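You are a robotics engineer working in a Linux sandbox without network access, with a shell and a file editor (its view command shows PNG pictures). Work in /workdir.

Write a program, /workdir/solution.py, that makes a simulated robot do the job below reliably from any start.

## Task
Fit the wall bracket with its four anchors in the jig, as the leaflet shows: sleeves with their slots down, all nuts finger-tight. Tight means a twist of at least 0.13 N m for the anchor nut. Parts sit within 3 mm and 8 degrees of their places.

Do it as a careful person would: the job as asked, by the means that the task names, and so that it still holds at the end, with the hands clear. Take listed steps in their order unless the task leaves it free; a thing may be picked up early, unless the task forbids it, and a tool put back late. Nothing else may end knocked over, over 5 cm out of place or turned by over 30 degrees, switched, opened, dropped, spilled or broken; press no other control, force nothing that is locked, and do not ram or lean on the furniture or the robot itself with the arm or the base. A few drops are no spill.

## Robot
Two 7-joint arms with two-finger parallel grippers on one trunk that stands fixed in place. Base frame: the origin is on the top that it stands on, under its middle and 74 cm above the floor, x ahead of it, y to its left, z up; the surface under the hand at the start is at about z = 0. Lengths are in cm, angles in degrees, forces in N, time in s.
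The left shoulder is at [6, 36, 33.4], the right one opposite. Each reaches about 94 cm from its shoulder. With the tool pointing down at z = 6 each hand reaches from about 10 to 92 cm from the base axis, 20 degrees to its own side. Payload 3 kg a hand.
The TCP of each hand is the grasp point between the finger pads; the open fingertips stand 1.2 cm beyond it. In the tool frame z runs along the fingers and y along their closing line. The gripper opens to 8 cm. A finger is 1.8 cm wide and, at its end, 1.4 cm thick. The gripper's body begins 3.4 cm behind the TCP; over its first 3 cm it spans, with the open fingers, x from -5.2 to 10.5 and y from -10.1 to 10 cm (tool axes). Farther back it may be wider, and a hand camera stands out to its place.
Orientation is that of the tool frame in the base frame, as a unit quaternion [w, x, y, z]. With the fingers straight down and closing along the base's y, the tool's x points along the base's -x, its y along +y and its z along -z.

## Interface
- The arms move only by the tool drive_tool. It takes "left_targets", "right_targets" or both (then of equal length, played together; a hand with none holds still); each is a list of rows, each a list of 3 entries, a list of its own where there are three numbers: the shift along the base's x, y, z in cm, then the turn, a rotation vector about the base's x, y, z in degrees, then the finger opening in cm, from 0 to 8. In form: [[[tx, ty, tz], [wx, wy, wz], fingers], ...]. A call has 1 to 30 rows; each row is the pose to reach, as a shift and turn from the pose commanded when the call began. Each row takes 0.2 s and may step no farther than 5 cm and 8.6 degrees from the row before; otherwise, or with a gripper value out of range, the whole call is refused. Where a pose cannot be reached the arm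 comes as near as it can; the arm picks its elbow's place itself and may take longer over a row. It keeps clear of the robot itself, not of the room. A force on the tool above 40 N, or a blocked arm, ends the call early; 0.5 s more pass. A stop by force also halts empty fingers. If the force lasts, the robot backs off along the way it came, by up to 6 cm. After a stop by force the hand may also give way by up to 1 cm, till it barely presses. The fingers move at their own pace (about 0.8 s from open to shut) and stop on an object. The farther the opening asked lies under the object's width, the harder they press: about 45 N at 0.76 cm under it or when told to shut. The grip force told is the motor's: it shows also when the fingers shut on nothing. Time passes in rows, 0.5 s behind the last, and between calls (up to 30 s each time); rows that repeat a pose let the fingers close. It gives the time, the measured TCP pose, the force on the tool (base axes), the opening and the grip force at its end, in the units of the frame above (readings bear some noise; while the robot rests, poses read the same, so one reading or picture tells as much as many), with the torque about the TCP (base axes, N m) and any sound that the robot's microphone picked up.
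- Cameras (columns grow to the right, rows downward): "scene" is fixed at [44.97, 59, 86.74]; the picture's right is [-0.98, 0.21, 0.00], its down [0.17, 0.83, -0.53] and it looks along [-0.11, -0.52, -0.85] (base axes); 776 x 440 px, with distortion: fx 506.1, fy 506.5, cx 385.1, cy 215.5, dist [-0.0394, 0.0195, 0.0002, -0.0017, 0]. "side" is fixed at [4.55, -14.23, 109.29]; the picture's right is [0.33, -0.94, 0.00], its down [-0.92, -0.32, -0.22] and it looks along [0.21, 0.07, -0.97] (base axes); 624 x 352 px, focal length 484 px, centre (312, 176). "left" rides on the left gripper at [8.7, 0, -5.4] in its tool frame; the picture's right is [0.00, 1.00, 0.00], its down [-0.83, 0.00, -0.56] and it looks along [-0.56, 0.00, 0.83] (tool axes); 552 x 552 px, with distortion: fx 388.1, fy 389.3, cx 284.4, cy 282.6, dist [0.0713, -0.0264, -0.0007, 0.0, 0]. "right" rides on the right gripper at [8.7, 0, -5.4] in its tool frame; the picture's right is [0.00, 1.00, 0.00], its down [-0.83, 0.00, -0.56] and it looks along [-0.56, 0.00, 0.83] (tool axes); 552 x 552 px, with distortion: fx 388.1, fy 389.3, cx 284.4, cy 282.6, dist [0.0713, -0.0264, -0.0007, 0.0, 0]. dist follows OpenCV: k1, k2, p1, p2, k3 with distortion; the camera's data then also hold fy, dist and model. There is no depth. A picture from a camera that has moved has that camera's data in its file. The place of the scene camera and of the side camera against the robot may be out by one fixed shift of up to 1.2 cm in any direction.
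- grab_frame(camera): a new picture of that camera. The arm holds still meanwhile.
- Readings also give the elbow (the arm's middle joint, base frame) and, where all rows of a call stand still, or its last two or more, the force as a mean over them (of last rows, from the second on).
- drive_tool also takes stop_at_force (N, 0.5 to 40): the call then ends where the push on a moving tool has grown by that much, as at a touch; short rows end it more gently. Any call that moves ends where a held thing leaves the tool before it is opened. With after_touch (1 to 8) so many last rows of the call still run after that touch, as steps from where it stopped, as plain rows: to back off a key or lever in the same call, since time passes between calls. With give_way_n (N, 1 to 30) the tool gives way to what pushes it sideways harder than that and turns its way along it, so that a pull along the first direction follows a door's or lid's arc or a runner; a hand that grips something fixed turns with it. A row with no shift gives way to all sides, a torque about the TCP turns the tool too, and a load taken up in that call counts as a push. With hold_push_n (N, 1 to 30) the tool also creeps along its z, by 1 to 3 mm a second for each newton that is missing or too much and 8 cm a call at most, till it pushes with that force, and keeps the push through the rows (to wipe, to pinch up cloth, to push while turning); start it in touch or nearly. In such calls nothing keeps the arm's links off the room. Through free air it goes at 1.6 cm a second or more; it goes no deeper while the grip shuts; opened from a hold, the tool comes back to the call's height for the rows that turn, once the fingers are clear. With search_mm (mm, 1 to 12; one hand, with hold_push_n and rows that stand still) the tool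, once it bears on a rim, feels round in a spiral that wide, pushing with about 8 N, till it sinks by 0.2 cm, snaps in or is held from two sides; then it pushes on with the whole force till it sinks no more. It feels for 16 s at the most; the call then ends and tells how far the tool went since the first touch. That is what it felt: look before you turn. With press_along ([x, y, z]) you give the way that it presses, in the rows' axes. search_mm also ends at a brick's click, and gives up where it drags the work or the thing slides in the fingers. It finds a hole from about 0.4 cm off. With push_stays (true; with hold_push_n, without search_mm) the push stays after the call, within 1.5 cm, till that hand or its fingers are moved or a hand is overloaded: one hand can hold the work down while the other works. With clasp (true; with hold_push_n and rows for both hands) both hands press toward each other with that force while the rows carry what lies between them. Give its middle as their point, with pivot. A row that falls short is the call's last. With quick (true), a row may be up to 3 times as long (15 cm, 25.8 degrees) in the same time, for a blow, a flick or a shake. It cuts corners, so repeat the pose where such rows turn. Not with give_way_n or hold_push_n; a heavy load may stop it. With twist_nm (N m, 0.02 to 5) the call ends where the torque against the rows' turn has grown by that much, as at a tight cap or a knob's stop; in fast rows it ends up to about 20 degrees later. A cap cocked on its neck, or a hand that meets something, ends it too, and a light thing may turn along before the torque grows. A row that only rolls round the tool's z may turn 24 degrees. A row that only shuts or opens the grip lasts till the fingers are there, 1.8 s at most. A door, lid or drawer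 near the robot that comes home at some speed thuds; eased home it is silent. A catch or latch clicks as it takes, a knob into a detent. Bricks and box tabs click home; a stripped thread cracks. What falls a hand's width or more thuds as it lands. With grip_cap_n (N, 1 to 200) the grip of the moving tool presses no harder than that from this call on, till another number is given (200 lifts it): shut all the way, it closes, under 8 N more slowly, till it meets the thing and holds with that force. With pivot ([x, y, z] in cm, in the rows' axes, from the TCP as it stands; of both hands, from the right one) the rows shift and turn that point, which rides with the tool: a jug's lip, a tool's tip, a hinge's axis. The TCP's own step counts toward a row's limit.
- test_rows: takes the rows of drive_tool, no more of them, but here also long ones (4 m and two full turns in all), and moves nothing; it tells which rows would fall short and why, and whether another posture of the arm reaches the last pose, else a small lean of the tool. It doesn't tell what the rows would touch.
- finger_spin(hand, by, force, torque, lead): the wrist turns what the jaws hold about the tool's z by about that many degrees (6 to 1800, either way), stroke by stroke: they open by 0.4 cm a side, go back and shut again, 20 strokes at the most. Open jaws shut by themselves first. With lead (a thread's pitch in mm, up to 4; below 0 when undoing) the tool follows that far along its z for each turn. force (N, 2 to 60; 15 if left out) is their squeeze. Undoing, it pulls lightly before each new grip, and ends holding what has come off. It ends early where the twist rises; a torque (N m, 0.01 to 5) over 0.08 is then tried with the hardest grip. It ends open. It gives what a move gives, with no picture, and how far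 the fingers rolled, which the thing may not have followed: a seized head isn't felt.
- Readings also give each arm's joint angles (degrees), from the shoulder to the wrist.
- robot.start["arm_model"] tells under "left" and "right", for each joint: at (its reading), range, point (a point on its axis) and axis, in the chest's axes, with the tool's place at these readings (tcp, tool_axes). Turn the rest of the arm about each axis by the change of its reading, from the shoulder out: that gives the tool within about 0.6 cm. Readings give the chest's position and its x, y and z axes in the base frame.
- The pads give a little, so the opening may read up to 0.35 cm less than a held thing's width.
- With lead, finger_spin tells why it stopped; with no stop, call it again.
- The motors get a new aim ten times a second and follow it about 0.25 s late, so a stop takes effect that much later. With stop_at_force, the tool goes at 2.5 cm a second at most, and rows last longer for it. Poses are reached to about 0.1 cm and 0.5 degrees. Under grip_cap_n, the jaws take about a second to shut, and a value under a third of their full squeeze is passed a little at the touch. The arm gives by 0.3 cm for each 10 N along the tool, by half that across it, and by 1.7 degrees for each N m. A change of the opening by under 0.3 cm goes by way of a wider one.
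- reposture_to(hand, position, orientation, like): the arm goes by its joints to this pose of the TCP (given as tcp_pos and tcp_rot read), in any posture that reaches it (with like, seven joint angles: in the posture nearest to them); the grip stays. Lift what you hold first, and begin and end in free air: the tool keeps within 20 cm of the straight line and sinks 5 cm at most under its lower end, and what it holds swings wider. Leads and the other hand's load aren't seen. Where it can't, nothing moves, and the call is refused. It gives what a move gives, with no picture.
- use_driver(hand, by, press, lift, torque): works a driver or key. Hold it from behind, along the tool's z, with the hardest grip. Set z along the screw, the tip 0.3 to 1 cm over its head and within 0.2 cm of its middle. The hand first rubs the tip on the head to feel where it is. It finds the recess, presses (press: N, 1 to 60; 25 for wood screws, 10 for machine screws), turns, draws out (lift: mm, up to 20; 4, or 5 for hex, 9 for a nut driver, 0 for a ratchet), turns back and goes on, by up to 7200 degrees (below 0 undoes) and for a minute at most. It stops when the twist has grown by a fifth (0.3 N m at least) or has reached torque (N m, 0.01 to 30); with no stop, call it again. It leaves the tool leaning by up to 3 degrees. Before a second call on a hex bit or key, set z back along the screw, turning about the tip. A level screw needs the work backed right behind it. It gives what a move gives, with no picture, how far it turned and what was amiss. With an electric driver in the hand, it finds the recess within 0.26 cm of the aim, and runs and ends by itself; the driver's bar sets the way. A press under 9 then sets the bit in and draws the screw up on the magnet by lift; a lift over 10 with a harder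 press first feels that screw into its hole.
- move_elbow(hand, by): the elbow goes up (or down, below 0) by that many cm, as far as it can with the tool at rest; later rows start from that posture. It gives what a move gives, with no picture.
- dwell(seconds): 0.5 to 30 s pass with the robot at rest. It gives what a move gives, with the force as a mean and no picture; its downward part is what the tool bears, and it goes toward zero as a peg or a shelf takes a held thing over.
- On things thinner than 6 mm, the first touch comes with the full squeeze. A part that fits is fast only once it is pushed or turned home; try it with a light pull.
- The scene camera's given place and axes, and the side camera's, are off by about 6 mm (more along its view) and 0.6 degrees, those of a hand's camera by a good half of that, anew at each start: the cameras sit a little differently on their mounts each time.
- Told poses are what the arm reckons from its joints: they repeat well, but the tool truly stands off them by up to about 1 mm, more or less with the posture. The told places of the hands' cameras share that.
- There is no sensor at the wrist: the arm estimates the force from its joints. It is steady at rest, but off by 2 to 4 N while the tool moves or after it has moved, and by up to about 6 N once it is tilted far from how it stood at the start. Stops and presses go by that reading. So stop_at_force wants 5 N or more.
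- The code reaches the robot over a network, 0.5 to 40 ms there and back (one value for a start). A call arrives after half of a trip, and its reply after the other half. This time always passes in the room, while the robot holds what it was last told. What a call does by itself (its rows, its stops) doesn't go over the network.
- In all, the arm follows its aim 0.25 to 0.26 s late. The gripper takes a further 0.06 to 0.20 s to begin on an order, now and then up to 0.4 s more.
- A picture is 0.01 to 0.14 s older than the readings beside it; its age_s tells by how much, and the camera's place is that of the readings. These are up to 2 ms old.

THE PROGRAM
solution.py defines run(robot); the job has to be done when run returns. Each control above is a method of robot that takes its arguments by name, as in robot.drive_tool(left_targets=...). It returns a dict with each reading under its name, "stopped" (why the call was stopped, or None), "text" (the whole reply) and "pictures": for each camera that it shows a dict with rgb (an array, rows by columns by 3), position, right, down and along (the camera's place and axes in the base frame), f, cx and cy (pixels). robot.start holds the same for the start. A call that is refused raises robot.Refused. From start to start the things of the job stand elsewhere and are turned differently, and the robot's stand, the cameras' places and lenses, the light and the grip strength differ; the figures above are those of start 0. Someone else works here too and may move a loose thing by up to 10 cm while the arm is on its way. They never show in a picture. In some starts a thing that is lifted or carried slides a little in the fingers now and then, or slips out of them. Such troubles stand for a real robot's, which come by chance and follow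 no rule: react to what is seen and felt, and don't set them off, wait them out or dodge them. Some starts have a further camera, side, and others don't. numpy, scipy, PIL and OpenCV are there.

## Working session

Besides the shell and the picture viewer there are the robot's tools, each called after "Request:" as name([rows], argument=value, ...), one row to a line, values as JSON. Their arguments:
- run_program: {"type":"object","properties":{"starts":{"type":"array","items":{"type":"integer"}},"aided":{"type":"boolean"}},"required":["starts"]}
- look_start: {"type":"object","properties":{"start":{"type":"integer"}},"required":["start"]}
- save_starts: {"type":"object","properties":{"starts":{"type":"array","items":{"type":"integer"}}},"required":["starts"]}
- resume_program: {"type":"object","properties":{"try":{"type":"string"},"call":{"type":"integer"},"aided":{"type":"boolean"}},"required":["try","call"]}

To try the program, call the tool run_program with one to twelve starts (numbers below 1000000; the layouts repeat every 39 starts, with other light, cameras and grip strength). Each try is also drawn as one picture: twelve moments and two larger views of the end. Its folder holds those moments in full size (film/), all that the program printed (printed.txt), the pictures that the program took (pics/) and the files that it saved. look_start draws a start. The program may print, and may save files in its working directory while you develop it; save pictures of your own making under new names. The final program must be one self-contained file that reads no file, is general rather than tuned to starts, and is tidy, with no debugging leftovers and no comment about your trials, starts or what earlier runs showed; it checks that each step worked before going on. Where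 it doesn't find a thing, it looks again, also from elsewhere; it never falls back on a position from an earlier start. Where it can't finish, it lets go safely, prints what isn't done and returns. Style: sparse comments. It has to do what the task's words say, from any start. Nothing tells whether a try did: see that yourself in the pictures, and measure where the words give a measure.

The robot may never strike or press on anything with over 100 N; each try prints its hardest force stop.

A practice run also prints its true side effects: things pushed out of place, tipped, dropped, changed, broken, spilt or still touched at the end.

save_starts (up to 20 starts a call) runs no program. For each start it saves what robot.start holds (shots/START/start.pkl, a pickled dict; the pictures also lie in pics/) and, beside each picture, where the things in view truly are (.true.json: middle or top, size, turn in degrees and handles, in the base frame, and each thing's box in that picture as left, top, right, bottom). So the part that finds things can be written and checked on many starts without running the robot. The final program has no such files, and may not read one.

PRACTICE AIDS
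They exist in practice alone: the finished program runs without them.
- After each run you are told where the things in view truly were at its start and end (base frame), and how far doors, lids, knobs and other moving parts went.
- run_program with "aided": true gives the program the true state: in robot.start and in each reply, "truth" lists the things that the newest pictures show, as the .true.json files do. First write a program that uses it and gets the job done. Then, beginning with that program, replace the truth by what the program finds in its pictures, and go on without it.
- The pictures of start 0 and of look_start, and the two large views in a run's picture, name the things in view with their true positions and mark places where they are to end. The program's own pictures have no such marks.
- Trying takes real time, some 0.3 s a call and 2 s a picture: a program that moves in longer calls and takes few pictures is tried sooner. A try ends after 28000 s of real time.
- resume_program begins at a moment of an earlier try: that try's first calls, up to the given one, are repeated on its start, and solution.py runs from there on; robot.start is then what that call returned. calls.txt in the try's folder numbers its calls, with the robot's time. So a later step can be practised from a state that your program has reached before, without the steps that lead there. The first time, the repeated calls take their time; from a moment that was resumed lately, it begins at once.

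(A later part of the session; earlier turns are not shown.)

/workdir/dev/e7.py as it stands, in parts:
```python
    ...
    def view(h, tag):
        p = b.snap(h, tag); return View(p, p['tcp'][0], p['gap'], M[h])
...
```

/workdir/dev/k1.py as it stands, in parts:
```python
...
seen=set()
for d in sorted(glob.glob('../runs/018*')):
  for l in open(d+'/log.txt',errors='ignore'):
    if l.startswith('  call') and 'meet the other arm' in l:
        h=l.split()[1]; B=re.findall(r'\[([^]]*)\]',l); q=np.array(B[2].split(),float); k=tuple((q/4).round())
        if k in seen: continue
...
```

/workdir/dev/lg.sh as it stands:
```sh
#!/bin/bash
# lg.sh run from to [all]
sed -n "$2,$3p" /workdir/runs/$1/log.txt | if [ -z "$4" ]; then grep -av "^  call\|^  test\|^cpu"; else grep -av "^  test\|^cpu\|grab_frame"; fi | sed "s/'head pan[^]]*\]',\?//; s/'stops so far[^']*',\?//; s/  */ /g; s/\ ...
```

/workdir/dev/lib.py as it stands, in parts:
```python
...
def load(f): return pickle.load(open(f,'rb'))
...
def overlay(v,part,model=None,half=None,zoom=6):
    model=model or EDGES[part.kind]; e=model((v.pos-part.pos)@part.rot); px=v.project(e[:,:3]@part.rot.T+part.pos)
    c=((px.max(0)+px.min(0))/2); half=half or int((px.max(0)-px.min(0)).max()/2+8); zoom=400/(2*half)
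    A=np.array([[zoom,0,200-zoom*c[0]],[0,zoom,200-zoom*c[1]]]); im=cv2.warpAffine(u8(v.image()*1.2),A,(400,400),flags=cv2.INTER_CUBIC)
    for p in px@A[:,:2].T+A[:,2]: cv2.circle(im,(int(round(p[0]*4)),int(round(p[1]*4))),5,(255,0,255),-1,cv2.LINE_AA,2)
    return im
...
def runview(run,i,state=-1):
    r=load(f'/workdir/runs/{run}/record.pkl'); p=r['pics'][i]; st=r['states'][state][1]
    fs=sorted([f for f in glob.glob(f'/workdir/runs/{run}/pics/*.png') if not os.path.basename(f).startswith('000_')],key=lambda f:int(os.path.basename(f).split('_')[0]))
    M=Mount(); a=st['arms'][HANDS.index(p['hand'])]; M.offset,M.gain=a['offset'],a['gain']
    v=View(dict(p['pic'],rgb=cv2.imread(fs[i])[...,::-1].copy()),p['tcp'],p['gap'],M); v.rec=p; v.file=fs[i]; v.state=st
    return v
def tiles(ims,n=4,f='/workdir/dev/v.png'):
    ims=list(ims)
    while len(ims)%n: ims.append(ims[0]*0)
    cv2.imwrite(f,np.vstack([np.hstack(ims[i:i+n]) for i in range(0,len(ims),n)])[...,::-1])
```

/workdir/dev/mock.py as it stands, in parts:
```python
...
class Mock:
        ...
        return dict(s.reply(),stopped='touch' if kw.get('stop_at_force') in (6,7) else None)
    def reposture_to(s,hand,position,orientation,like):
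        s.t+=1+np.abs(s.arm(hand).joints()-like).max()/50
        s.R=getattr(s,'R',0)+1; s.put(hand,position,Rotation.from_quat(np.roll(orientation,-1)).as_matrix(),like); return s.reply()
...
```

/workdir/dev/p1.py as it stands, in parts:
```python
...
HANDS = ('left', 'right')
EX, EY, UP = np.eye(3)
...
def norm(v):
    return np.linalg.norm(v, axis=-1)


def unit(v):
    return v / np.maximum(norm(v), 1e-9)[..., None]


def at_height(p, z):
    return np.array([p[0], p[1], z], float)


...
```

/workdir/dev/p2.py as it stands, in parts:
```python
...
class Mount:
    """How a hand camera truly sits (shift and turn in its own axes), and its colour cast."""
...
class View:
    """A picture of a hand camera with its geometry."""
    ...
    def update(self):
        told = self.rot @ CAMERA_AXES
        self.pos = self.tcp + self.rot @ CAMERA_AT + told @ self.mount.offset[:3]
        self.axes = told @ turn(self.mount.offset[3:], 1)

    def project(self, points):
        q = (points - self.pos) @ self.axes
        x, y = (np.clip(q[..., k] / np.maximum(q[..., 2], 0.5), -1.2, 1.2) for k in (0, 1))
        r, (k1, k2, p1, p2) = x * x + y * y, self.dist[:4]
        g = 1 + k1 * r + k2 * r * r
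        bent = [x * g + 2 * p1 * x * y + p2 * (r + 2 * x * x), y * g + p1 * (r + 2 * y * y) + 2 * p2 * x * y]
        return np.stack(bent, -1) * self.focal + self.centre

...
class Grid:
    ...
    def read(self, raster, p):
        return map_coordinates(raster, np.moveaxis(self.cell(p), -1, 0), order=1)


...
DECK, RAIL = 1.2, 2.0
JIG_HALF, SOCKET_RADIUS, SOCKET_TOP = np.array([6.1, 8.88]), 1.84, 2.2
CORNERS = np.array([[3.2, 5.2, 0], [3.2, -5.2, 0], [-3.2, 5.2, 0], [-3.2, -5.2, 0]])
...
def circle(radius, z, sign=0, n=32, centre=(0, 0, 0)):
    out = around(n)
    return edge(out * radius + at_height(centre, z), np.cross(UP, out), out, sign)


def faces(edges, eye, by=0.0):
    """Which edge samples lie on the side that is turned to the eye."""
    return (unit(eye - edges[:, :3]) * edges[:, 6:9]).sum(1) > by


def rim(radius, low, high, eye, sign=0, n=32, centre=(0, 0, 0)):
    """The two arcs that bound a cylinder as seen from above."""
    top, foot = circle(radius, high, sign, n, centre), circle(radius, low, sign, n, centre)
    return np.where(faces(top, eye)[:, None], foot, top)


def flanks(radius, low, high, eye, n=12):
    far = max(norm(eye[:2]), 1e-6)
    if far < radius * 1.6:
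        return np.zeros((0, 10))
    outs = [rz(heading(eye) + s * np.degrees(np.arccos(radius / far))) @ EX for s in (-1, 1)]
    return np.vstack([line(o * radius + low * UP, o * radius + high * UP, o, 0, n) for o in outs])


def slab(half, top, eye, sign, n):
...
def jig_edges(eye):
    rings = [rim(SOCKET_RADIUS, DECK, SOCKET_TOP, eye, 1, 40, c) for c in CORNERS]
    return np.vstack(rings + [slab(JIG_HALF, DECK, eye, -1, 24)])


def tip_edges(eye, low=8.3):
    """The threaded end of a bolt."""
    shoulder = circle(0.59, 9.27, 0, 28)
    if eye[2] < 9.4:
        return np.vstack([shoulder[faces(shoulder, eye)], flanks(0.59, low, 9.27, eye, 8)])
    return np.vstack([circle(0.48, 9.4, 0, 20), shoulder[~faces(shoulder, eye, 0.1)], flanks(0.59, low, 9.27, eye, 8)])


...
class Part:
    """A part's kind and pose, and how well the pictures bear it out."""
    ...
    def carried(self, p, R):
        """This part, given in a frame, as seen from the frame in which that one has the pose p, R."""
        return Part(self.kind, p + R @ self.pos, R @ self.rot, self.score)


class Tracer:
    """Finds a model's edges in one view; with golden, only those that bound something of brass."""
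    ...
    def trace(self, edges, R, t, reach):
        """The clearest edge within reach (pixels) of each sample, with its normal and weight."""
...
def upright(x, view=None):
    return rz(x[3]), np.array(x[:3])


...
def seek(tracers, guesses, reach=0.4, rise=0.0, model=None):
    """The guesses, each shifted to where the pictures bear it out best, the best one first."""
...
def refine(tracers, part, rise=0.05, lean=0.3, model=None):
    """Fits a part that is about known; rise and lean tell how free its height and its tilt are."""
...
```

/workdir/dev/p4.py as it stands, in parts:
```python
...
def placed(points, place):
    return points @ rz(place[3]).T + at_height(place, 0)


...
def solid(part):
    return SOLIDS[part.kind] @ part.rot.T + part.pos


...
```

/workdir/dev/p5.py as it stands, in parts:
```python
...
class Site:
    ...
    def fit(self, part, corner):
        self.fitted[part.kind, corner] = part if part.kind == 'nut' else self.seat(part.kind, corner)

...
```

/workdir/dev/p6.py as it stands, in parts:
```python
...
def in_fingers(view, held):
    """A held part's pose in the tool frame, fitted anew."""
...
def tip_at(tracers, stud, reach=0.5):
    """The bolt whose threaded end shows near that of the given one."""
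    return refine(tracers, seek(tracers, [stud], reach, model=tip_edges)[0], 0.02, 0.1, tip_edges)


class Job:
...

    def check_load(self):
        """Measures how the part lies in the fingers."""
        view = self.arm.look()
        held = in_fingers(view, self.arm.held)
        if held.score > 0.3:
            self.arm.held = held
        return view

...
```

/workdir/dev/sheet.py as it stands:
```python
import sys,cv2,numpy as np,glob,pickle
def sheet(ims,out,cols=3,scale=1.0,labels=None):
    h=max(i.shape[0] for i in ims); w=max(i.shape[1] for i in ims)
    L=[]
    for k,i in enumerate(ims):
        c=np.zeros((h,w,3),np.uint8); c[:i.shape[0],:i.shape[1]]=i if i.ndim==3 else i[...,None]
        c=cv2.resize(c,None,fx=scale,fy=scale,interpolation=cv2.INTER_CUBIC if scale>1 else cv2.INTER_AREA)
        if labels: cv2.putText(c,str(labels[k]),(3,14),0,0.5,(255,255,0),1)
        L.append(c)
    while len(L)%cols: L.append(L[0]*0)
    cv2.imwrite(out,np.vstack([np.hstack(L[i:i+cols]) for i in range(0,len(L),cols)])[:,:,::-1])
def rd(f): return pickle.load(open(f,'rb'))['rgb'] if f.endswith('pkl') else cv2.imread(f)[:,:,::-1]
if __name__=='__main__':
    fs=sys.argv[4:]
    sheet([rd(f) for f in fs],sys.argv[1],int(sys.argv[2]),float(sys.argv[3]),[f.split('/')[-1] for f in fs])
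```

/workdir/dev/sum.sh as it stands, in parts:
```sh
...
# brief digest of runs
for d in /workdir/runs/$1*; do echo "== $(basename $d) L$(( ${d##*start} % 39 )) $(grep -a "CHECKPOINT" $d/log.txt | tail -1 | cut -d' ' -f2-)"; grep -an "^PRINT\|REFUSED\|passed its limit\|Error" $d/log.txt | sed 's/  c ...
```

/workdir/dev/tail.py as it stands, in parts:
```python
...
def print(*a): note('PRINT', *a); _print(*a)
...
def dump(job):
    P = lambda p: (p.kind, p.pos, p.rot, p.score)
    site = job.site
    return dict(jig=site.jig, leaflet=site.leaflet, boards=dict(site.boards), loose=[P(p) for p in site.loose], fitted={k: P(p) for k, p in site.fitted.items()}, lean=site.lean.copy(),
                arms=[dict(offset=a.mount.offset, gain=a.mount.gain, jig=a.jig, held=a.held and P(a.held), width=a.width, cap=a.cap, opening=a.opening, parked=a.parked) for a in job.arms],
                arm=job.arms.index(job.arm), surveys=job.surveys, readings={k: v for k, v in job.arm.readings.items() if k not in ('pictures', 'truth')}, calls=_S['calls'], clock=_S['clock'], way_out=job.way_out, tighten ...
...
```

```bash
cd /workdir/dev; show(){ N=$(grep -an "lowered $2 $3 " ../runs/018_start$1/log.txt | sed -n "${4:-1}p" | cut -d: -f1); echo "== $*"; W=210 ./lg.sh 018_start$1 $((N-${5:-12})) $N all | grep -av "^ tip [^$3]" | sed 's/bracket \[[^]]*\] y[-0-9]* t[0-9]* //; s/\] [0-9.]* [0-9.]* \[[^]]*\] \[/] [/; s/grid.*//'; }; show 224 washer 3 1; show 224 washer 3 3 9;  show 224 washer 3 6; show 226 washer 1 2 10; show 226 washer 1 6 ; show 226 sleeve 0 2 10; show 226 sleeve 0 6 10
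```

```text
== 224 washer 3 1
left dr 938.4 [28.72 13.01 16.89] [49. -21.5 -4.8 169.6 -1.2 31.4 -54.5] #669
 TRUTH sleeve [28.8, 12.9, 5.8] y140 t0 bolt [28.8, 12.8, 5.9] y32 t0 washer [28.8, 13.0, 16.1] y-119 t1
 in fingers washer [-0.01 0. 0.01 -0.16 -0.07 -0. ] 0.66 
 tip 3 [0.03 0.17 9.4 ] 0.7
left dr 939.3 [28.73 13.01 16.88] [48.9 -21.3 -4.5 169.3 -1.5 31.9 -54. ] #671
left dr 940.4 [28.76 13.13 12.08] [49.1 -10.4 -4.7 170.2 -1.2 20.1 -54.3] #672
left dr 941.4 [28.8 12.99 12.1 ] [49.2 -10.2 -4.6 169.9 -1.1 20.2 -54.2] #673
left dr 942.2 [28.67 13.05 12.1 ] [49.2 -10.4 -4.5 170.2 -1.2 20.1 -54.2] #674
left dr 943.1 [28.79 13.1 12.06] [49.1 -10.3 -4.6 170.1 -1.2 20.1 -54.3] #675
left dr 945.2 [28.82 13.02 11.46] [49.3 -8.6 -4.7 169.9 -0.9 18.6 -54.5] #676 ["stopped in row 8 (left hand): touch
 lowered washer 3 short 0.51 off [0.06 -0.03]
== 224 washer 3 3 9
 in fingers washer [-0.01 -0. 0. -0.08 -0.4 -0. ] 0.65 
 tip 3 [0.05 0.2 9.4 ] 0.72
left dr 955.9 [28.75 12.96 16.87] [48.2 -21.1 -3.5 169.2 -1.7 31.9 -53.7] #687
left dr 957.0 [28.8 13.14 12.15] [48.9 -10.4 -4.4 169.8 -0.3 21. -55.2] #688
left dr 957.9 [28.82 13.06 12.15] [48.9 -10.3 -4.3 169.7 -0.3 21. -55.1] #689
left dr 958.8 [28.81 13.12 12.09] [48.9 -10.2 -4.4 169.7 -0.3 20.9 -55.1] #690
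left dr 959.7 [28.72 13.1 12.08] [49. -10.3 -4.3 169.8 -0.2 20.9 -55. ] #691
left dr 961.5 [28.74 13.06 11.46] [49.1 -8.6 -4.4 169.7 0.1 19.4 -55.3] #692 ["stopped in row 7 (left hand): touch
 lowered washer 3 short 0.49 off [-0.04 -0.03]
== 224 washer 3 6
right dr 1060.7 [28.84 12.94 17.03] [51.8 12.5 13. 129.1 -4. 38.8 48.2] #768
 TRUTH sleeve [28.8, 12.9, 5.8] y140 t0 bolt [28.8, 12.8, 5.9] y32 t0 washer [29.0, 13.0, 15.8] y-86 t0
 in fingers washer [-0.09 0.02 -0.08 0.04 1.81 0. ] 0.73 
 tip 3 [-0.12 0.01 9.4 ] 0.72
right dr 1061.8 [28.56 12.72 17.14] [52.7 11.6 12.6 130.5 -6.5 37.2 50.2] #770
right dr 1062.9 [28.61 12.65 12.27] [53.3 17.7 11.4 130.9 -9.5 31.1 52.8] #771
right dr 1063.8 [28.62 12.78 12.35] [53.4 17.7 11.5 130.7 -9.4 31.2 52.8] #772
right dr 1064.7 [28.5 12.75 12.36] [53.4 17.6 11.5 130.8 -9.4 31.2 52.9] #773
right dr 1065.6 [28.63 12.74 12.34] [53.4 17.7 11.5 130.7 -9.4 31.2 52.8] #774
right dr 1067.9 [28.65 12.8 11.28] [53.6 19.2 11.1 130.5 -10.1 29.9 53.3] #775
 lowered washer 3 short 0.07 off [0.07 0.07]
== 226 washer 1 2 10
 in fingers washer [0. -0. -0. 0.07 0.3 0. ] 0.69 
 tip 1 [-0.02 -0.15 9.4 ] 0.73
right dr 655.6 [35.13 2.6 16.97] [48.5 4.4 4.3 140.4 1. 35.1 -39.5] #477 
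right dr 656.8 [35.16 2.52 12.08] [48.1 11.1 4.4 141.2 0.2 27.1 -39.6] #478 
right dr 657.7 [35.22 2.62 12.07] [48.2 11.2 4.4 141. 0.2 27.2 -39.6] #479 
right dr 658.6 [35.21 2.62 12.07] [48.2 11.2 4.4 141. 0.2 27.2 -39.6] #480 
right dr 659.6 [35.19 2.53 12.06] [48.1 11.1 4.4 141.2 0.2 27.1 -39.6] #481 
right dr 661.9 [35.15 2.59 11.38] [48.1 12.1 4.5 141.3 0.1 25.9 -39.5] #482 ["stopped in row 9 (right hand): touch
 lowered washer 1 short 0.46 off [-0.03 0.01]
== 226 washer 1 6
left rp 762.3 [35.14 2.85 20.4 ] [53.8 -6.3 -5.2 147.2 -0.7 39.2 -35.2] #561 
left dr 763.3 [35.18 2.77 16.96] [53.6 -1.5 -5. 148.1 0. 33.4 -35.7] #562 
 TRUTH bolt [35.2, 2.8, 5.9] y-149 t0 washer [35.2, 2.7, 16.2] y-67 t1 sleeve [35.2, 2.8, 5.8] y98 t0
 in fingers washer [-0.05 0.02 -0.09 0.21 1.17 -0. ] 0.54 
 tip 1 [-0.01 0.12 9.4 ] 0.67
left dr 764.3 [35.12 2.97 16.99] [53.6 -2.1 -5. 149.2 0.2 31.8 -36. ] #564 
left dr 765.5 [35.15 2.91 12.06] [53.2 5.7 -4.4 149.6 1.8 23.7 -36.7] #565 
left dr 766.4 [35.14 2.92 12.07] [53.2 5.7 -4.4 149.6 1.8 23.7 -36.7] #566 
left dr 767.3 [35.17 2.96 12.06] [52.9 5.7 -4.2 149.7 2.9 23.5 -37.8] #567 
left dr 769.7 [35.17 3.03 10.9 ] [47.5 7.6 1. 149.7 1.7 21.5 -37. ] #568 
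 lowered washer 1 short -0.02 off [0.02 0.07]
== 226 sleeve 0 2 10
 lowered sleeve 0 short 6.54 off [0.05 -0. ]
right dr 349.5 [35.13 12.86 18.22] [68.1 15.4 -8.9 122.3 2. 43.1 -33.7] #229 
 TRUTH sleeve [35.1, 12.9, 16.0] y-120 t1 bolt [35.2, 13.2, 5.9] y-89 t0
 in fingers sleeve [0.03 -0. -0.02 -0.06 -0.09 -0. ] 0.62 
right dr 350.6 [35.16 13.06 18.17] [67.8 15.7 -8.6 121.9 2.7 43.1 -34.7] #231 
right dr 351.6 [35.08 13.01 16.33] [67.8 17.3 -8.4 122.9 2.4 39.9 -34.3] #232 
right dr 352.5 [35.08 13. 16.34] [67.8 17.3 -8.4 122.9 2.4 39.9 -34.3] #233 
right dr 354.4 [35.09 13.02 15.79] [67.6 17.9 -8.2 123. 2.4 39.2 -34.3] #234 ["stopped in row 7 (right hand): touch
 lowered sleeve 0 short 6.55 off [-0.04 0.03]
== 226 sleeve 0 6 10
 TRUTH sleeve [35.2, 13.1, 15.9] y167 t0 bolt [35.2, 13.2, 5.9] y-89 t0
 in fingers sleeve [0.04 0.06 0.01 0.1 -0.1 0. ] 0.63 
left dr 458.9 [35.18 13.26 18.1 ] [38.2 -14.9 -0.2 161. -0.4 33.6 -137.5] #317 
left dr 459.8 [35.13 13.15 16.3 ] [38.5 -11.7 -0.5 161.5 0.4 29.8 -138.1] #318 
left dr 460.8 [35.13 13.15 16.31] [38.5 -11.7 -0.5 161.5 0.4 29.9 -138.1] #319 
left dr 461.7 [35.17 13.23 16.3 ] [38.5 -11.7 -0.6 161.5 0.4 29.8 -138.2] #320 
left dr 466.4 [35.17 13.26 9.84] [38.5 1.3 -0.5 161.7 1.1 16.7 -138.8] #321 
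left dr 467.8 [35.15 13.26 9.23] [38.5 2.6 -0.4 161.6 1.3 15.5 -138.9] #322 
 lowered sleeve 0 short -0.0 off [0.01 0.07]
```

```bash
cd /workdir/dev; cat > t.py <<'E'
from lib import *
import re
# tip estimates in the tool frame, once the bracket is on
for d in sorted(glob.glob('../runs/018*')):
    r=load(d+'/record.pkl'); st=r['states'][-1][1]; pics={p['call']:p for p in r['pics']}
    L=open(d+'/log.txt',errors='ignore').read().split('\n'); on=False; cur=None; rows=[]
    for l in L:
        if l.startswith('CHECKPOINT') and ' bracket 0' in l: on=True
        if l.startswith('  call') and 'grab_frame' in l: cur=pics.get(int(re.search(r'#(\d+)',l).group(1)))
        if on and l.startswith('  tip') and cur:
            c=int(l.split()[1]); off=np.array(re.search(r'\[([^]]*)\]',l).group(1).split(),float); s=float(l.split()[-1])
            a=st['arms'][HANDS.index(cur['hand'])]; tip=placed(CORNERS,a['jig'])[c]+off+UP*(DECK+a['jig'][2])
            if s>0.6 and cur['by'][-1]=='check_load':
                cam=np.array(cur['pic']['position']); u=unit(at_height(cam-tip,0)); ang=np.degrees(np.arctan2(norm((cam-tip)[:2]),(cam-tip)[2]))
                T=[t for t in cur['truth'] if 'bolt' in t['name'] and norm(np.array(t['centre'][:2])-tip[:2])<1]
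                rows.append((HANDS.index(cur['hand']),off@u,off@np.cross(UP,u),norm((cur['tcp']-tip)[:2]),ang,T[0]['tilt'] if T else -1))
    rows=np.array(rows)
    for h in (0,1):
        if len(rows) and (rows[:,0]==h).any():
            x=rows[rows[:,0]==h]; n=x[x[:,3]<1.5]; f=x[x[:,3]>=1.5]; a=st['arms'][h]
            print(d[-3:],HANDS[h][0],'own',len(n),n[:,1:3].mean(0) if len(n) else '',n[:,1:3].std(0) if len(n) else '','others',len(f),f[:,1:3].mean(0) if len(f) else '','jig',a['jig'],'tilt',x[:,5].mean().round(2))
E
python3 t.py; python3 - <<'E'
import pickle
r=pickle.load(open('/workdir/runs/018_start226/record.pkl','rb')); print([t for t in r['pics'][100]['truth'] if 'jig' in t['name'] or 'bolt' in t['name']][:2])
E
```

```text
218 l own 5 [0.12 0.04] [0.04 0.04] others 2 [ 0.18 -0.05] jig [31.98  7.97 -0.06  0.07] tilt 0.0
218 r own 3 [ 0.41 -0.08] [0.36 0.1 ] others 1 [0.11 0.01] jig [32.01  8.02  0.01  0.21] tilt 0.0
219 l own 1 [0.16 0.  ] [0. 0.] others 0  jig [31.98 18.08 -0.01 -0.17] tilt 0.0
219 r own 7 [ 0.12 -0.04] [0.04 0.04] others 5 [ 0.11 -0.05] jig [32.01 18.02  0.07  0.24] tilt 0.0
221 l own 1 [ 0.09 -0.02] [0. 0.] others 1 [ 0.08 -0.03] jig [31.99  7.98  0.05 -0.13] tilt 0.0
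221 r own 4 [ 0.11 -0.  ] [0.02 0.04] others 2 [ 0.13 -0.04] jig [32.05  7.92  0.01 -0.22] tilt 0.0
222 l own 3 [ 0.08 -0.01] [0.03 0.04] others 1 [ 0.05 -0.04] jig [31.96 -1.97 -0.05  0.05] tilt 0.0
222 r own 3 [ 0.15 -0.02] [0.02 0.02] others 1 [0.06 0.01] jig [32.01 -2.03 -0.02 -0.08] tilt 0.0
223 l own 2 [0.01 0.04] [0.   0.02] others 0  jig [32.08 17.98 -0.01 -0.17] tilt 0.0
223 r own 8 [0.06 0.03] [0.03 0.04] others 7 [ 0.04 -0.04] jig [31.93 18.09  0.02  0.1 ] tilt 0.0
224 l own 6 [ 0.19 -0.02] [0.02 0.02] others 1 [ 0.09 -0.02] jig [31.92 18.03  0.    0.25] tilt 0.0
224 r own 8 [ 0.11 -0.02] [0.03 0.02] others 5 [ 0.1  -0.03] jig [32.   17.99 -0.01  0.03] tilt 0.0
225 l own 4 [ 0.16 -0.03] [0.02 0.01] others 5 [0.19 0.  ] jig [ 32.   -12.    -0.02  -0.13] tilt 0.0
225 r own 5 [ 0.01 -0.05] [0.02 0.02] others 7 [0.06 0.06] jig [ 32.01 -11.97   0.05   0.2 ] tilt 0.0
226 l own 5 [ 0.11 -0.  ] [0.03 0.01] others 1 [ 0.1  -0.06] jig [31.99  7.97  0.07  0.12] tilt 0.0
226 r own 8 [ 0.12 -0.01] [0.04 0.02] others 7 [ 0.17 -0.02] jig [31.98  8.01 -0.01  0.05] tilt 0.0
251 l own 2 [ 0.08 -0.03] [0.   0.01] others 1 [0.09 0.05] jig [32.01  8.03  0.01 -0.12] tilt 0.0
251 r own 7 [ 0.06 -0.06] [0.05 0.05] others 4 [ 0.1  -0.04] jig [32.06  8.09  0.03 -0.19] tilt 0.0
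252 r own 7 [ 0.09 -0.02] [0.05 0.02] others 7 [ 0.1  -0.05] jig [32.01 18.03  0.01 -0.02] tilt 0.0
256 l own 3 [ 0.17 -0.  ] [0.02 0.  ] others 2 [ 0.16 -0.02] jig [27.   17.97 -0.02 -0.16] tilt 0.0
256 r own 9 [ 0.11 -0.04] [0.03 0.03] others 4 [ 0.14 -0.02] jig [27.   17.98 -0.03  0.  ] tilt 0.0
[{'name': 'anchor bolt', 'centre': [28.8, 2.8, 5.9], 'size': [1.9, 2.2, 9.4], 'yaw': -149.0, 'tilt': 0, 'foot_top_z': [1.2, 10.6]}, {'name': 'anchor bolt', 'centre': [28.8, 13.1, 5.9], 'size': [1.9, 2.2, 9.4], 'yaw': -150.0, 'tilt': 0, 'foot_top_z': [1.2, 10.6]}]
```

```bash
cd /workdir/dev; cat > t.py <<'E'
from lib import *
ims=[]
for run in ('018_start226','018_start224','018_start256','018_start222'):
    r=load(f'/workdir/runs/{run}/record.pkl'); n=0; last=None
    for i,p in enumerate(r['pics']):
        if p['by'][-1]=='check_load' and p['held'] and p['held'][0] in ('washer','nut'):
            st=r['states'][-1][1]; jig=st['arms'][HANDS.index(p['hand'])]['jig']; S=placed(CORNERS,jig); c=norm(S[:,:2]-p['tcp'][:2]).argmin()
            if norm(S[c,:2]-p['tcp'][:2])>1.5 or c==last: continue
            last=c
            v=runview(run,i); b=Part('bolt',S[c]+UP*(DECK+jig[2])); ims.append(overlay(v,b,tip_edges,half=32)); n+=1
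            if n==3: break
tiles(ims,4)
E
python3 t.py
```

```text
(no output)
```

View /workdir/dev/v.png

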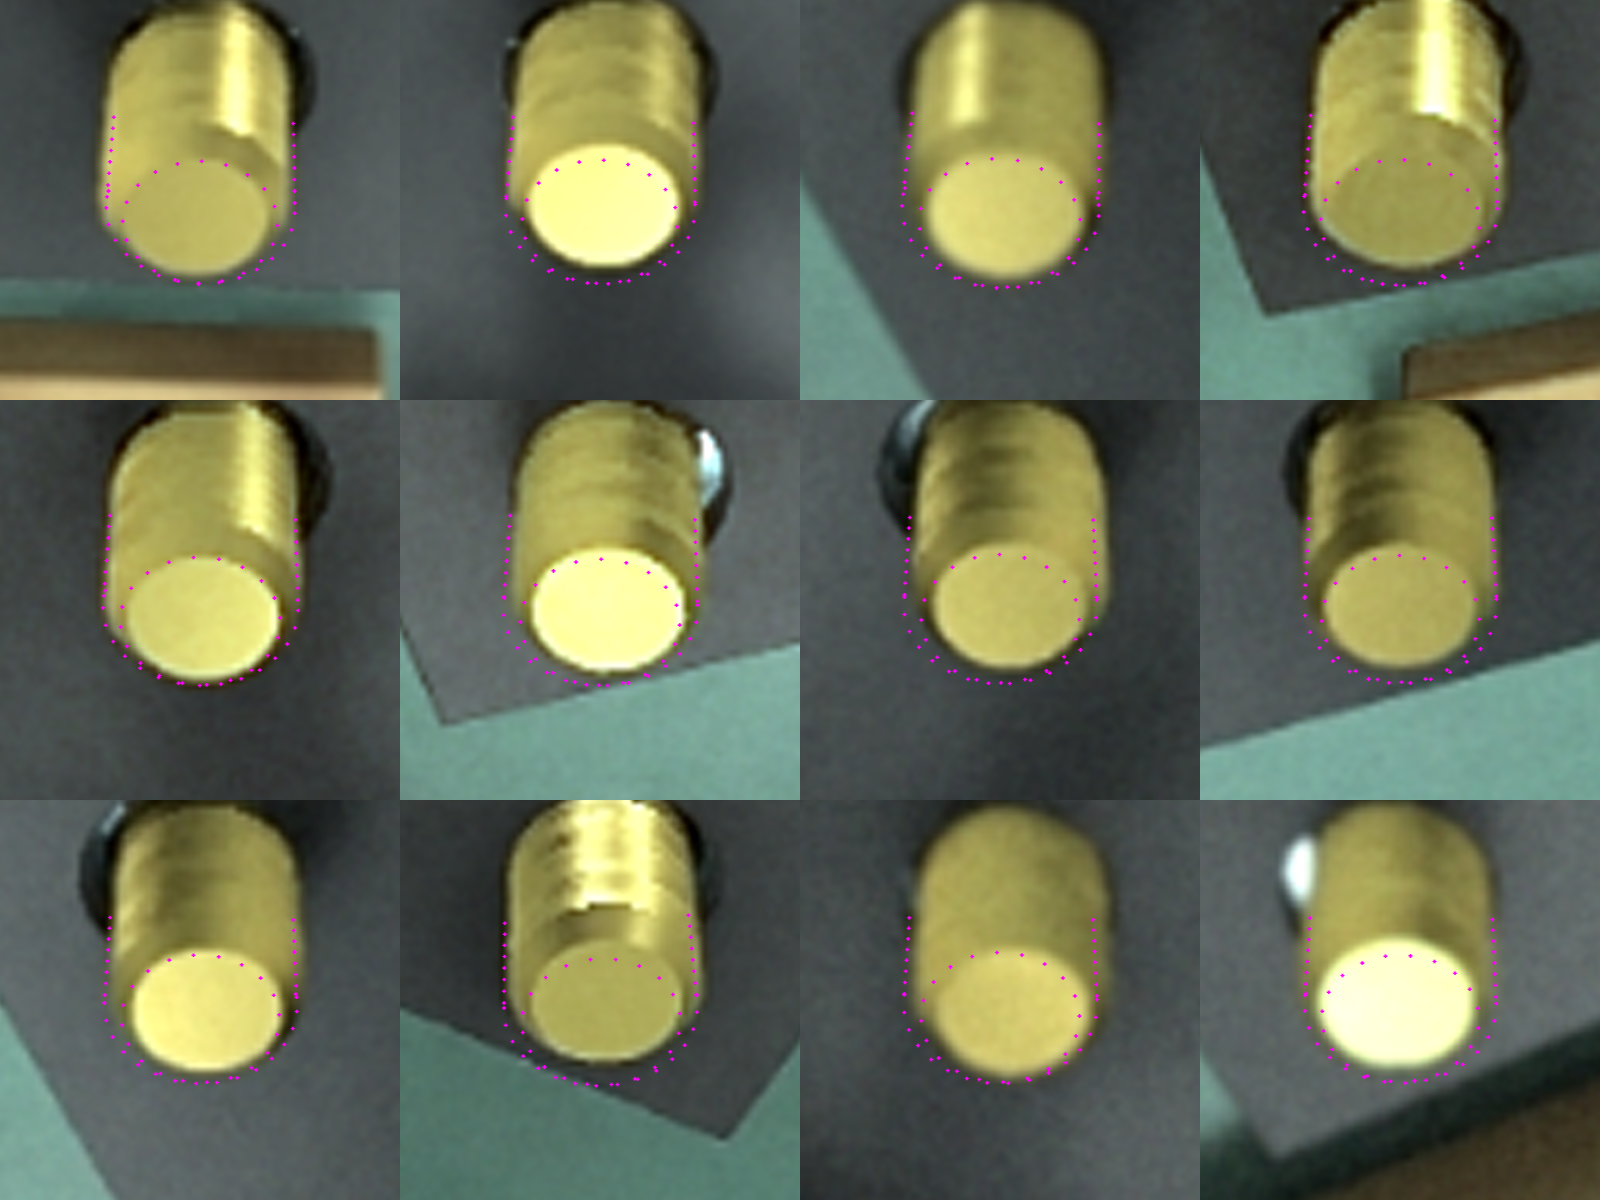

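```bash
cd /workdir/dev; cat > t.py <<'E'
from lib import *
import lib; lib.VERBOSE=False
G=lib.__dict__
data=[];held={}
for d in sorted(glob.glob('../runs/018*')):
    run=d.split('/')[-1]; r=load(d+'/record.pkl'); st=r['states'][-1][1]; last=None
    fs=sorted([f for f in glob.glob(f'{d}/pics/*.png') if not os.path.basename(f).startswith('000_')],key=lambda f:int(os.path.basename(f).split('_')[0]))
    for i,p in enumerate(r['pics']):
        if p['by'][-1]=='check_load' and p['held'] and p['by'][-2]=='line_up':
            a=st['arms'][HANDS.index(p['hand'])]; jig=a['jig']; S=placed(CORNERS,jig); c=norm(S[:,:2]-p['tcp'][:2]).argmin(); kind=p['held'][0]
            if (kind,c,p['hand'])==last: continue
            last=(kind,c,p['hand'])
            M=Mount(); M.offset,M.gain=a['offset'],a['gain']
            v=View(dict(p['pic'],rgb=cv2.imread(fs[i])[...,::-1].copy()),p['tcp'],p['gap'],M)
            h=in_fingers(v,Part(*p['held'])); w=h.carried(v.tcp,v.rot)
            T=[t for t in p['truth'] if kind in t['name'] and norm(np.array(t['centre'])-w.middle)<1]
            if T and v.rot[2,2]<-.98: held.setdefault(kind,[]).append((w.middle-T[0]['centre'])@v.rot)
            if kind in('washer','nut','sleeve') and norm(S[c,:2]-p['tcp'][:2])<1.5: data.append((kind,v,solid(w),S[c]+UP*(DECK+jig[2])))
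for k,x in held.items(): print(k,len(x),'mean',np.mean(x,0).round(3).tolist(),'sd',np.std(x,0).round(3).tolist())
pickle.dump([(k,dict(rgb=v.rgb,tcp=v.tcp,gap=v.gap,rot=v.rot,focal=v.focal,centre=v.centre,dist=v.dist,size=v.size,pos=v.pos,axes=v.axes,gain=v.mount.gain),s,p) for k,v,s,p in data],open('tips.pkl','wb'))
E
python3 t.py; cat > t2.py <<'E'
from lib import *
import lib; lib.VERBOSE=False
D=[]
for k,d,s,p in load('tips.pkl'):
    v=View.__new__(View); v.__dict__.update(d); v.mount=Mount(); v.mount.gain=d['gain']; D.append((k,Tracer(v,s),p))
def mk(r,z,zs,rs=0.59):
    def m(eye,low=8.3):
        sh=circle(rs,zs,0,28)
        return np.vstack([circle(r,z,0,20),sh[~faces(sh,eye,0.1)&faces(sh,eye,-0.3)] if zs<9.2 else sh[~faces(sh,eye,0.1)],flanks(rs,low,zs,eye,8)])
    return m
for prm in ((0.48,9.4,9.27),(0.46,9.4,9.21),(0.46,9.4,9.19),(0.45,9.4,9.15),(0.46,9.3,9.1),(0.47,9.3,9.12,0.6),(0.45,9.3,9.1)):
    m=mk(*prm); out={}
    for k,t,p in D:
        b=refine([t],seek([t],[Part('bolt',p)],0.5,model=m)[0],0.02,0.1,m); u=unit(at_height(t.view.pos-p,0)); o=b.top-p
        if norm(o[:2])<0.5: out.setdefault(k=='sleeve',[]).append((o@u,o@np.cross(UP,u),b.score))
    print(prm,*[(len(x),np.mean(x,0).round(3).tolist(),np.std(x,0).round(3).tolist()) for x in out.values()])
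E
python3 t2.py
```

```text
bolt 22 mean [-0.034, -0.02, 0.039] sd [0.069, 0.046, 0.075]
sleeve 37 mean [0.084, 0.016, 0.012] sd [0.05, 0.043, 0.044]
bracket 12 mean [-0.023, 0.004, 0.098] sd [0.048, 0.032, 0.045]
washer 44 mean [-0.045, 0.016, 0.108] sd [0.069, 0.046, 0.051]
nut 32 mean [0.006, 0.036, 0.063] sd [0.109, 0.049, 0.083]
(0.48, 9.4, 9.27) (38, [0.11, 0.001, 0.656], [0.04, 0.036, 0.066]) (85, [0.105, -0.014, 0.686], [0.045, 0.041, 0.105])
(0.46, 9.4, 9.21) (38, [0.088, 0.001, 0.684], [0.039, 0.036, 0.063]) (85, [0.081, -0.015, 0.715], [0.044, 0.041, 0.104])
(0.46, 9.4, 9.19) (38, [0.086, 0.001, 0.678], [0.04, 0.036, 0.07]) (85, [0.082, -0.016, 0.697], [0.045, 0.041, 0.115])
(0.45, 9.4, 9.15) (38, [0.085, 0.002, 0.679], [0.041, 0.036, 0.069]) (85, [0.082, -0.016, 0.698], [0.045, 0.042, 0.116])
(0.46, 9.3, 9.1) (38, [0.017, 0.001, 0.678], [0.039, 0.036, 0.071]) (85, [0.01, -0.016, 0.695], [0.045, 0.042, 0.115])
(0.47, 9.3, 9.12, 0.6) (38, [0.016, 0.001, 0.673], [0.038, 0.036, 0.07]) (85, [0.009, -0.016, 0.69], [0.044, 0.042, 0.119])
(0.45, 9.3, 9.1) (38, [0.018, 0.002, 0.679], [0.039, 0.036, 0.071]) (85, [0.01, -0.016, 0.695], [0.045, 0.042, 0.115])
```

```bash
cd /workdir/dev; cat > t.py <<'E'
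from lib import *
import lib; lib.VERBOSE=False
r=load('/workdir/runs/018_start226/record.pkl'); print([t for p in r['pics'][:3] for t in p['truth'] if 'jig' in t['name']][:1])
def views_of(run,pred):
    d='../runs/'+run; r=load(d+'/record.pkl'); st=r['states'][-1][1]
    fs=sorted([f for f in glob.glob(f'{d}/pics/*.png') if not os.path.basename(f).startswith('000_')],key=lambda f:int(os.path.basename(f).split('_')[0]))
    M={}
    for h,a in zip(HANDS,st['arms']): M[h]=Mount(); M[h].offset,M[h].gain=a['offset'].copy(),a['gain']
    return st,[(p,View(dict(p['pic'],rgb=cv2.imread(f)[...,::-1].copy()),p['tcp'],p['gap'],M[p['hand']])) for p,f in zip(r['pics'],fs) if pred(p)]
offs=[];X=[]
for d in sorted(glob.glob('../runs/018*'))[:8]:
    st,V=views_of(d.split('/')[-1],lambda p:'measure_mount' in p['by'])
    for h,a in zip(HANDS,st['arms']):
        offs.append(a['offset']); vs=[v for p,v in V if p['hand']==h]; T=[Tracer(v) for v in vs]; mount=vs[0].mount
        best=[]
        for name,m in (('rings',lambda eye:np.vstack([rim(SOCKET_RADIUS, DECK, SOCKET_TOP, eye, 1, 40, c) for c in CORNERS])),('slab',lambda eye:slab(JIG_HALF, DECK, eye, -1, 24))):
            x=fit(T,m,upright,a['jig'],[1,1,1,3],(3,2.5,2)); best.append(x[2]-a['jig'][2])
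        # residual per edge family
        res={}
        for t in T:
            R,p=upright(a['jig']); eye=(t.view.pos-p)@R; e=jig_edges(eye); found,nrm,w=t.trace(e,R,p,2.5); P=e[:,:3]@R.T+p
            m=((found-t.view.project(P))*nrm).sum(1)*norm(P-t.view.pos)/388
            for key,sel in (('ring far',(np.arange(len(e))<160)&(e[:,2]>2)),('ring foot',(np.arange(len(e))<160)&(e[:,2]<2)),('slab',np.arange(len(e))>=160)): res.setdefault(key,[]).extend(m[sel&(w>.4)])
        X.append(best+[np.median(v) for v in res.values()])
np.set_printoptions(precision=3); print(np.mean(offs,0),np.std(offs,0)); print(np.mean(X,0),np.std(X,0))
E
python3 t.py
```

```text
[]
[ 0.055 -0.071  0.096 -0.187  0.027 -0.062] [0.201 0.128 0.372 0.169 0.226 0.322]
[-0.004  0.008  0.001 -0.001  0.012] [0.006 0.009 0.004 0.004 0.005]
```

```bash
cd /workdir/dev; cat >> lib.py <<'E'
def views_of(run,pred,state=-1):
    d='/workdir/runs/'+run; r=load(d+'/record.pkl'); st=r['states'][state][1]
    fs=sorted([f for f in glob.glob(f'{d}/pics/*.png') if not os.path.basename(f).startswith('000_')],key=lambda f:int(os.path.basename(f).split('_')[0]))
    M={}
    for h,a in zip(HANDS,st['arms']): M[h]=Mount(); M[h].offset,M[h].gain=a['offset'].copy(),a['gain']
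    return st,[(p,View(dict(p['pic'],rgb=cv2.imread(f)[...,::-1].copy()),p['tcp'],p['gap'],M[p['hand']])) for p,f in zip(r['pics'],fs) if pred(p)]
def runs(n): return [d.split('/')[-1] for d in sorted(glob.glob(f'/workdir/runs/{n}*'))]
E
cat > t.py <<'E'
from lib import *
import lib; lib.VERBOSE=False
X=[];names=set();Z={}
for run in runs('018'):
    st,V=views_of(run,lambda p:'measure_mount' in p['by'] or 'approach' in p['by'])
    for p,v in V:
        for t in p['truth']:
            if t['name'] not in names: names.add(t['name']); print(t)
    for h,a in zip(HANDS,st['arms']):
        vs=[v for p,v in V if p['hand']==h and 'measure_mount' in p['by']]; T=[Tracer(v) for v in vs]; mount=vs[0].mount
        def place(x,view):
            mount.offset=x[4:]; view.update(); return upright(x)
        x=fit(T,jig_edges,place,np.r_[a['jig'],np.zeros(6)],[2,2,1,5]+[0.5]*6,(3,2.5,2),np.r_[a['jig'],a['offset']]); X.append(x[2:])
np.set_printoptions(precision=3); print(np.mean(X,0),np.std(X,0))
E
python3 t.py; grep -ah "^  seen" ../runs/018*/log.txt | sed 's/[][<>]/ /g' | awk '{k=$2" "sprintf("%.0f",$5*2)/2; n[k]++; s[k]+=$5} END{for(k in n) if(n[k]>10) print k,n[k],s[k]/n[k]}'
```

```text
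{'name': 'wall bracket', 'centre': [42.0, -5.9, 2.3], 'size': [14.0, 9.6, 4.6], 'yaw': -179.0, 'tilt': 0, 'foot_top_z': [0.0, 4.6]}
{'name': 'anchor bolt', 'centre': [26.7, 38.8, 5.9], 'size': [1.9, 2.2, 9.4], 'yaw': -122.0, 'tilt': 0, 'foot_top_z': [1.2, 10.6]}
{'name': 'slotted sleeve', 'centre': [44.6, 14.4, 3.0], 'size': [1.6, 1.6, 6.0], 'yaw': -47.0, 'tilt': 0, 'foot_top_z': [0.0, 6.0]}
{'name': 'anchor washer', 'centre': [29.4, -10.6, 2.1], 'size': [2.6, 2.6, 0.2], 'yaw': -90.0, 'tilt': 0, 'foot_top_z': [2.0, 2.3]}
{'name': 'anchor nut', 'centre': [14.8, 2.5, 0.5], 'size': [1.9, 2.2, 1.0], 'yaw': -36.0, 'tilt': 0, 'foot_top_z': [0.0, 1.0]}
[ 0.006  0.002  0.039 -0.125  0.061 -0.185  0.017 -0.051] [0.036 0.16  0.236 0.217 0.335 0.156 0.244 0.302]
washer 2 88 2.06034
nut 0.5 127 0.441811
bracket 2 16 2.19687
sleeve 3 100 2.9743
sleeve 4 14 4.15643
nut 1.5 14 1.67143
bolt 6 104 5.83279
```

```bash
cd /workdir/dev; python3 - <<'E'
s=open('p2.py').read()
s=s.replace('''    shoulder = circle(0.59, 9.27, 0, 28)
    if eye[2] < 9.4:
        return np.vstack([shoulder[faces(shoulder, eye)], flanks(0.59, low, 9.27, eye, 8)])
    return np.vstack([circle(0.48, 9.4, 0, 20), shoulder[~faces(shoulder, eye, 0.1)], flanks(0.59, low, 9.27, eye, 8)])
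''','''    shoulder, sides = circle(0.59, 9.22, 0, 28), flanks(0.59, low, 9.22, eye, 8)
    if eye[2] < 9.4:
        return np.vstack([shoulder[faces(shoulder, eye)], sides])
    return np.vstack([circle(0.46, 9.4, 0, 20), shoulder[~faces(shoulder, eye, 0.1)], sides])
''')
open('p2.py','w').write(s)
E
cat > t.py <<'E'
from lib import *
import lib; lib.VERBOSE=False
DY=float(sys.argv[1]); held={}; tips={}
for run in runs('018'):
    st,V=views_of(run,lambda p:p['by'][-1]=='check_load' and p['held'] and p['by'][-2]=='line_up'); last=None
    for M in {id(v.mount):v.mount for p,v in V}.values(): M.offset[1]+=DY
    for p,v in V:
        v.update(); jig=st['arms'][HANDS.index(p['hand'])]['jig']; S=placed(CORNERS,jig); c=norm(S[:,:2]-p['tcp'][:2]).argmin(); kind=p['held'][0]
        if (kind,c,p['hand'])==last: continue
        last=(kind,c,p['hand'])
        h=in_fingers(v,Part(*p['held'])); w=h.carried(v.tcp,v.rot)
        T=[t for t in p['truth'] if kind in t['name'] and norm(np.array(t['centre'])-w.middle)<1]
        if T and v.rot[2,2]<-.98: held.setdefault(kind,[]).append((w.middle-T[0]['centre'])@v.rot)
        if kind in('washer','nut') and norm(S[c,:2]-p['tcp'][:2])<1.5:
            q=S[c]+UP*(DECK+jig[2]); b=tip_at([Tracer(v,solid(w))],Part('bolt',q))
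            if b.score>.55: tips.setdefault('tip',[]).append((b.top-q-9.4*UP)@v.rot)
for k,x in {**held,**tips}.items(): print(DY,k,len(x),'median',np.median(x,0).round(3).tolist(),'sd',np.std(x,0).round(3).tolist())
E
python3 t.py 0.065 & python3 t.py -0.065 > /tmp/o2; wait; cat /tmp/o2
```

```text
0.065 bolt 22 median [-0.097, -0.011, 0.036] sd [0.06, 0.046, 0.057]
0.065 sleeve 37 median [0.039, 0.022, -0.031] sd [0.05, 0.043, 0.044]
0.065 bracket 12 median [-0.073, 0.005, 0.064] sd [0.048, 0.032, 0.045]
0.065 washer 44 median [-0.056, 0.02, 0.043] sd [0.072, 0.047, 0.053]
0.065 nut 32 median [-0.015, 0.026, -0.005] sd [0.107, 0.05, 0.083]
0.065 tip 75 median [0.014, 0.019, -0.0] sd [0.045, 0.041, 0.002]
-0.065 bolt 22 median [-0.032, -0.011, 0.142] sd [0.056, 0.044, 0.106]
-0.065 sleeve 37 median [0.129, 0.021, 0.052] sd [0.05, 0.043, 0.043]
-0.065 bracket 12 median [0.034, 0.004, 0.137] sd [0.048, 0.033, 0.045]
-0.065 washer 44 median [-0.022, 0.022, 0.168] sd [0.068, 0.046, 0.051]
-0.065 nut 32 median [-0.017, 0.033, 0.158] sd [0.113, 0.05, 0.088]
-0.065 tip 75 median [0.177, 0.018, 0.001] sd [0.046, 0.041, 0.008]
```

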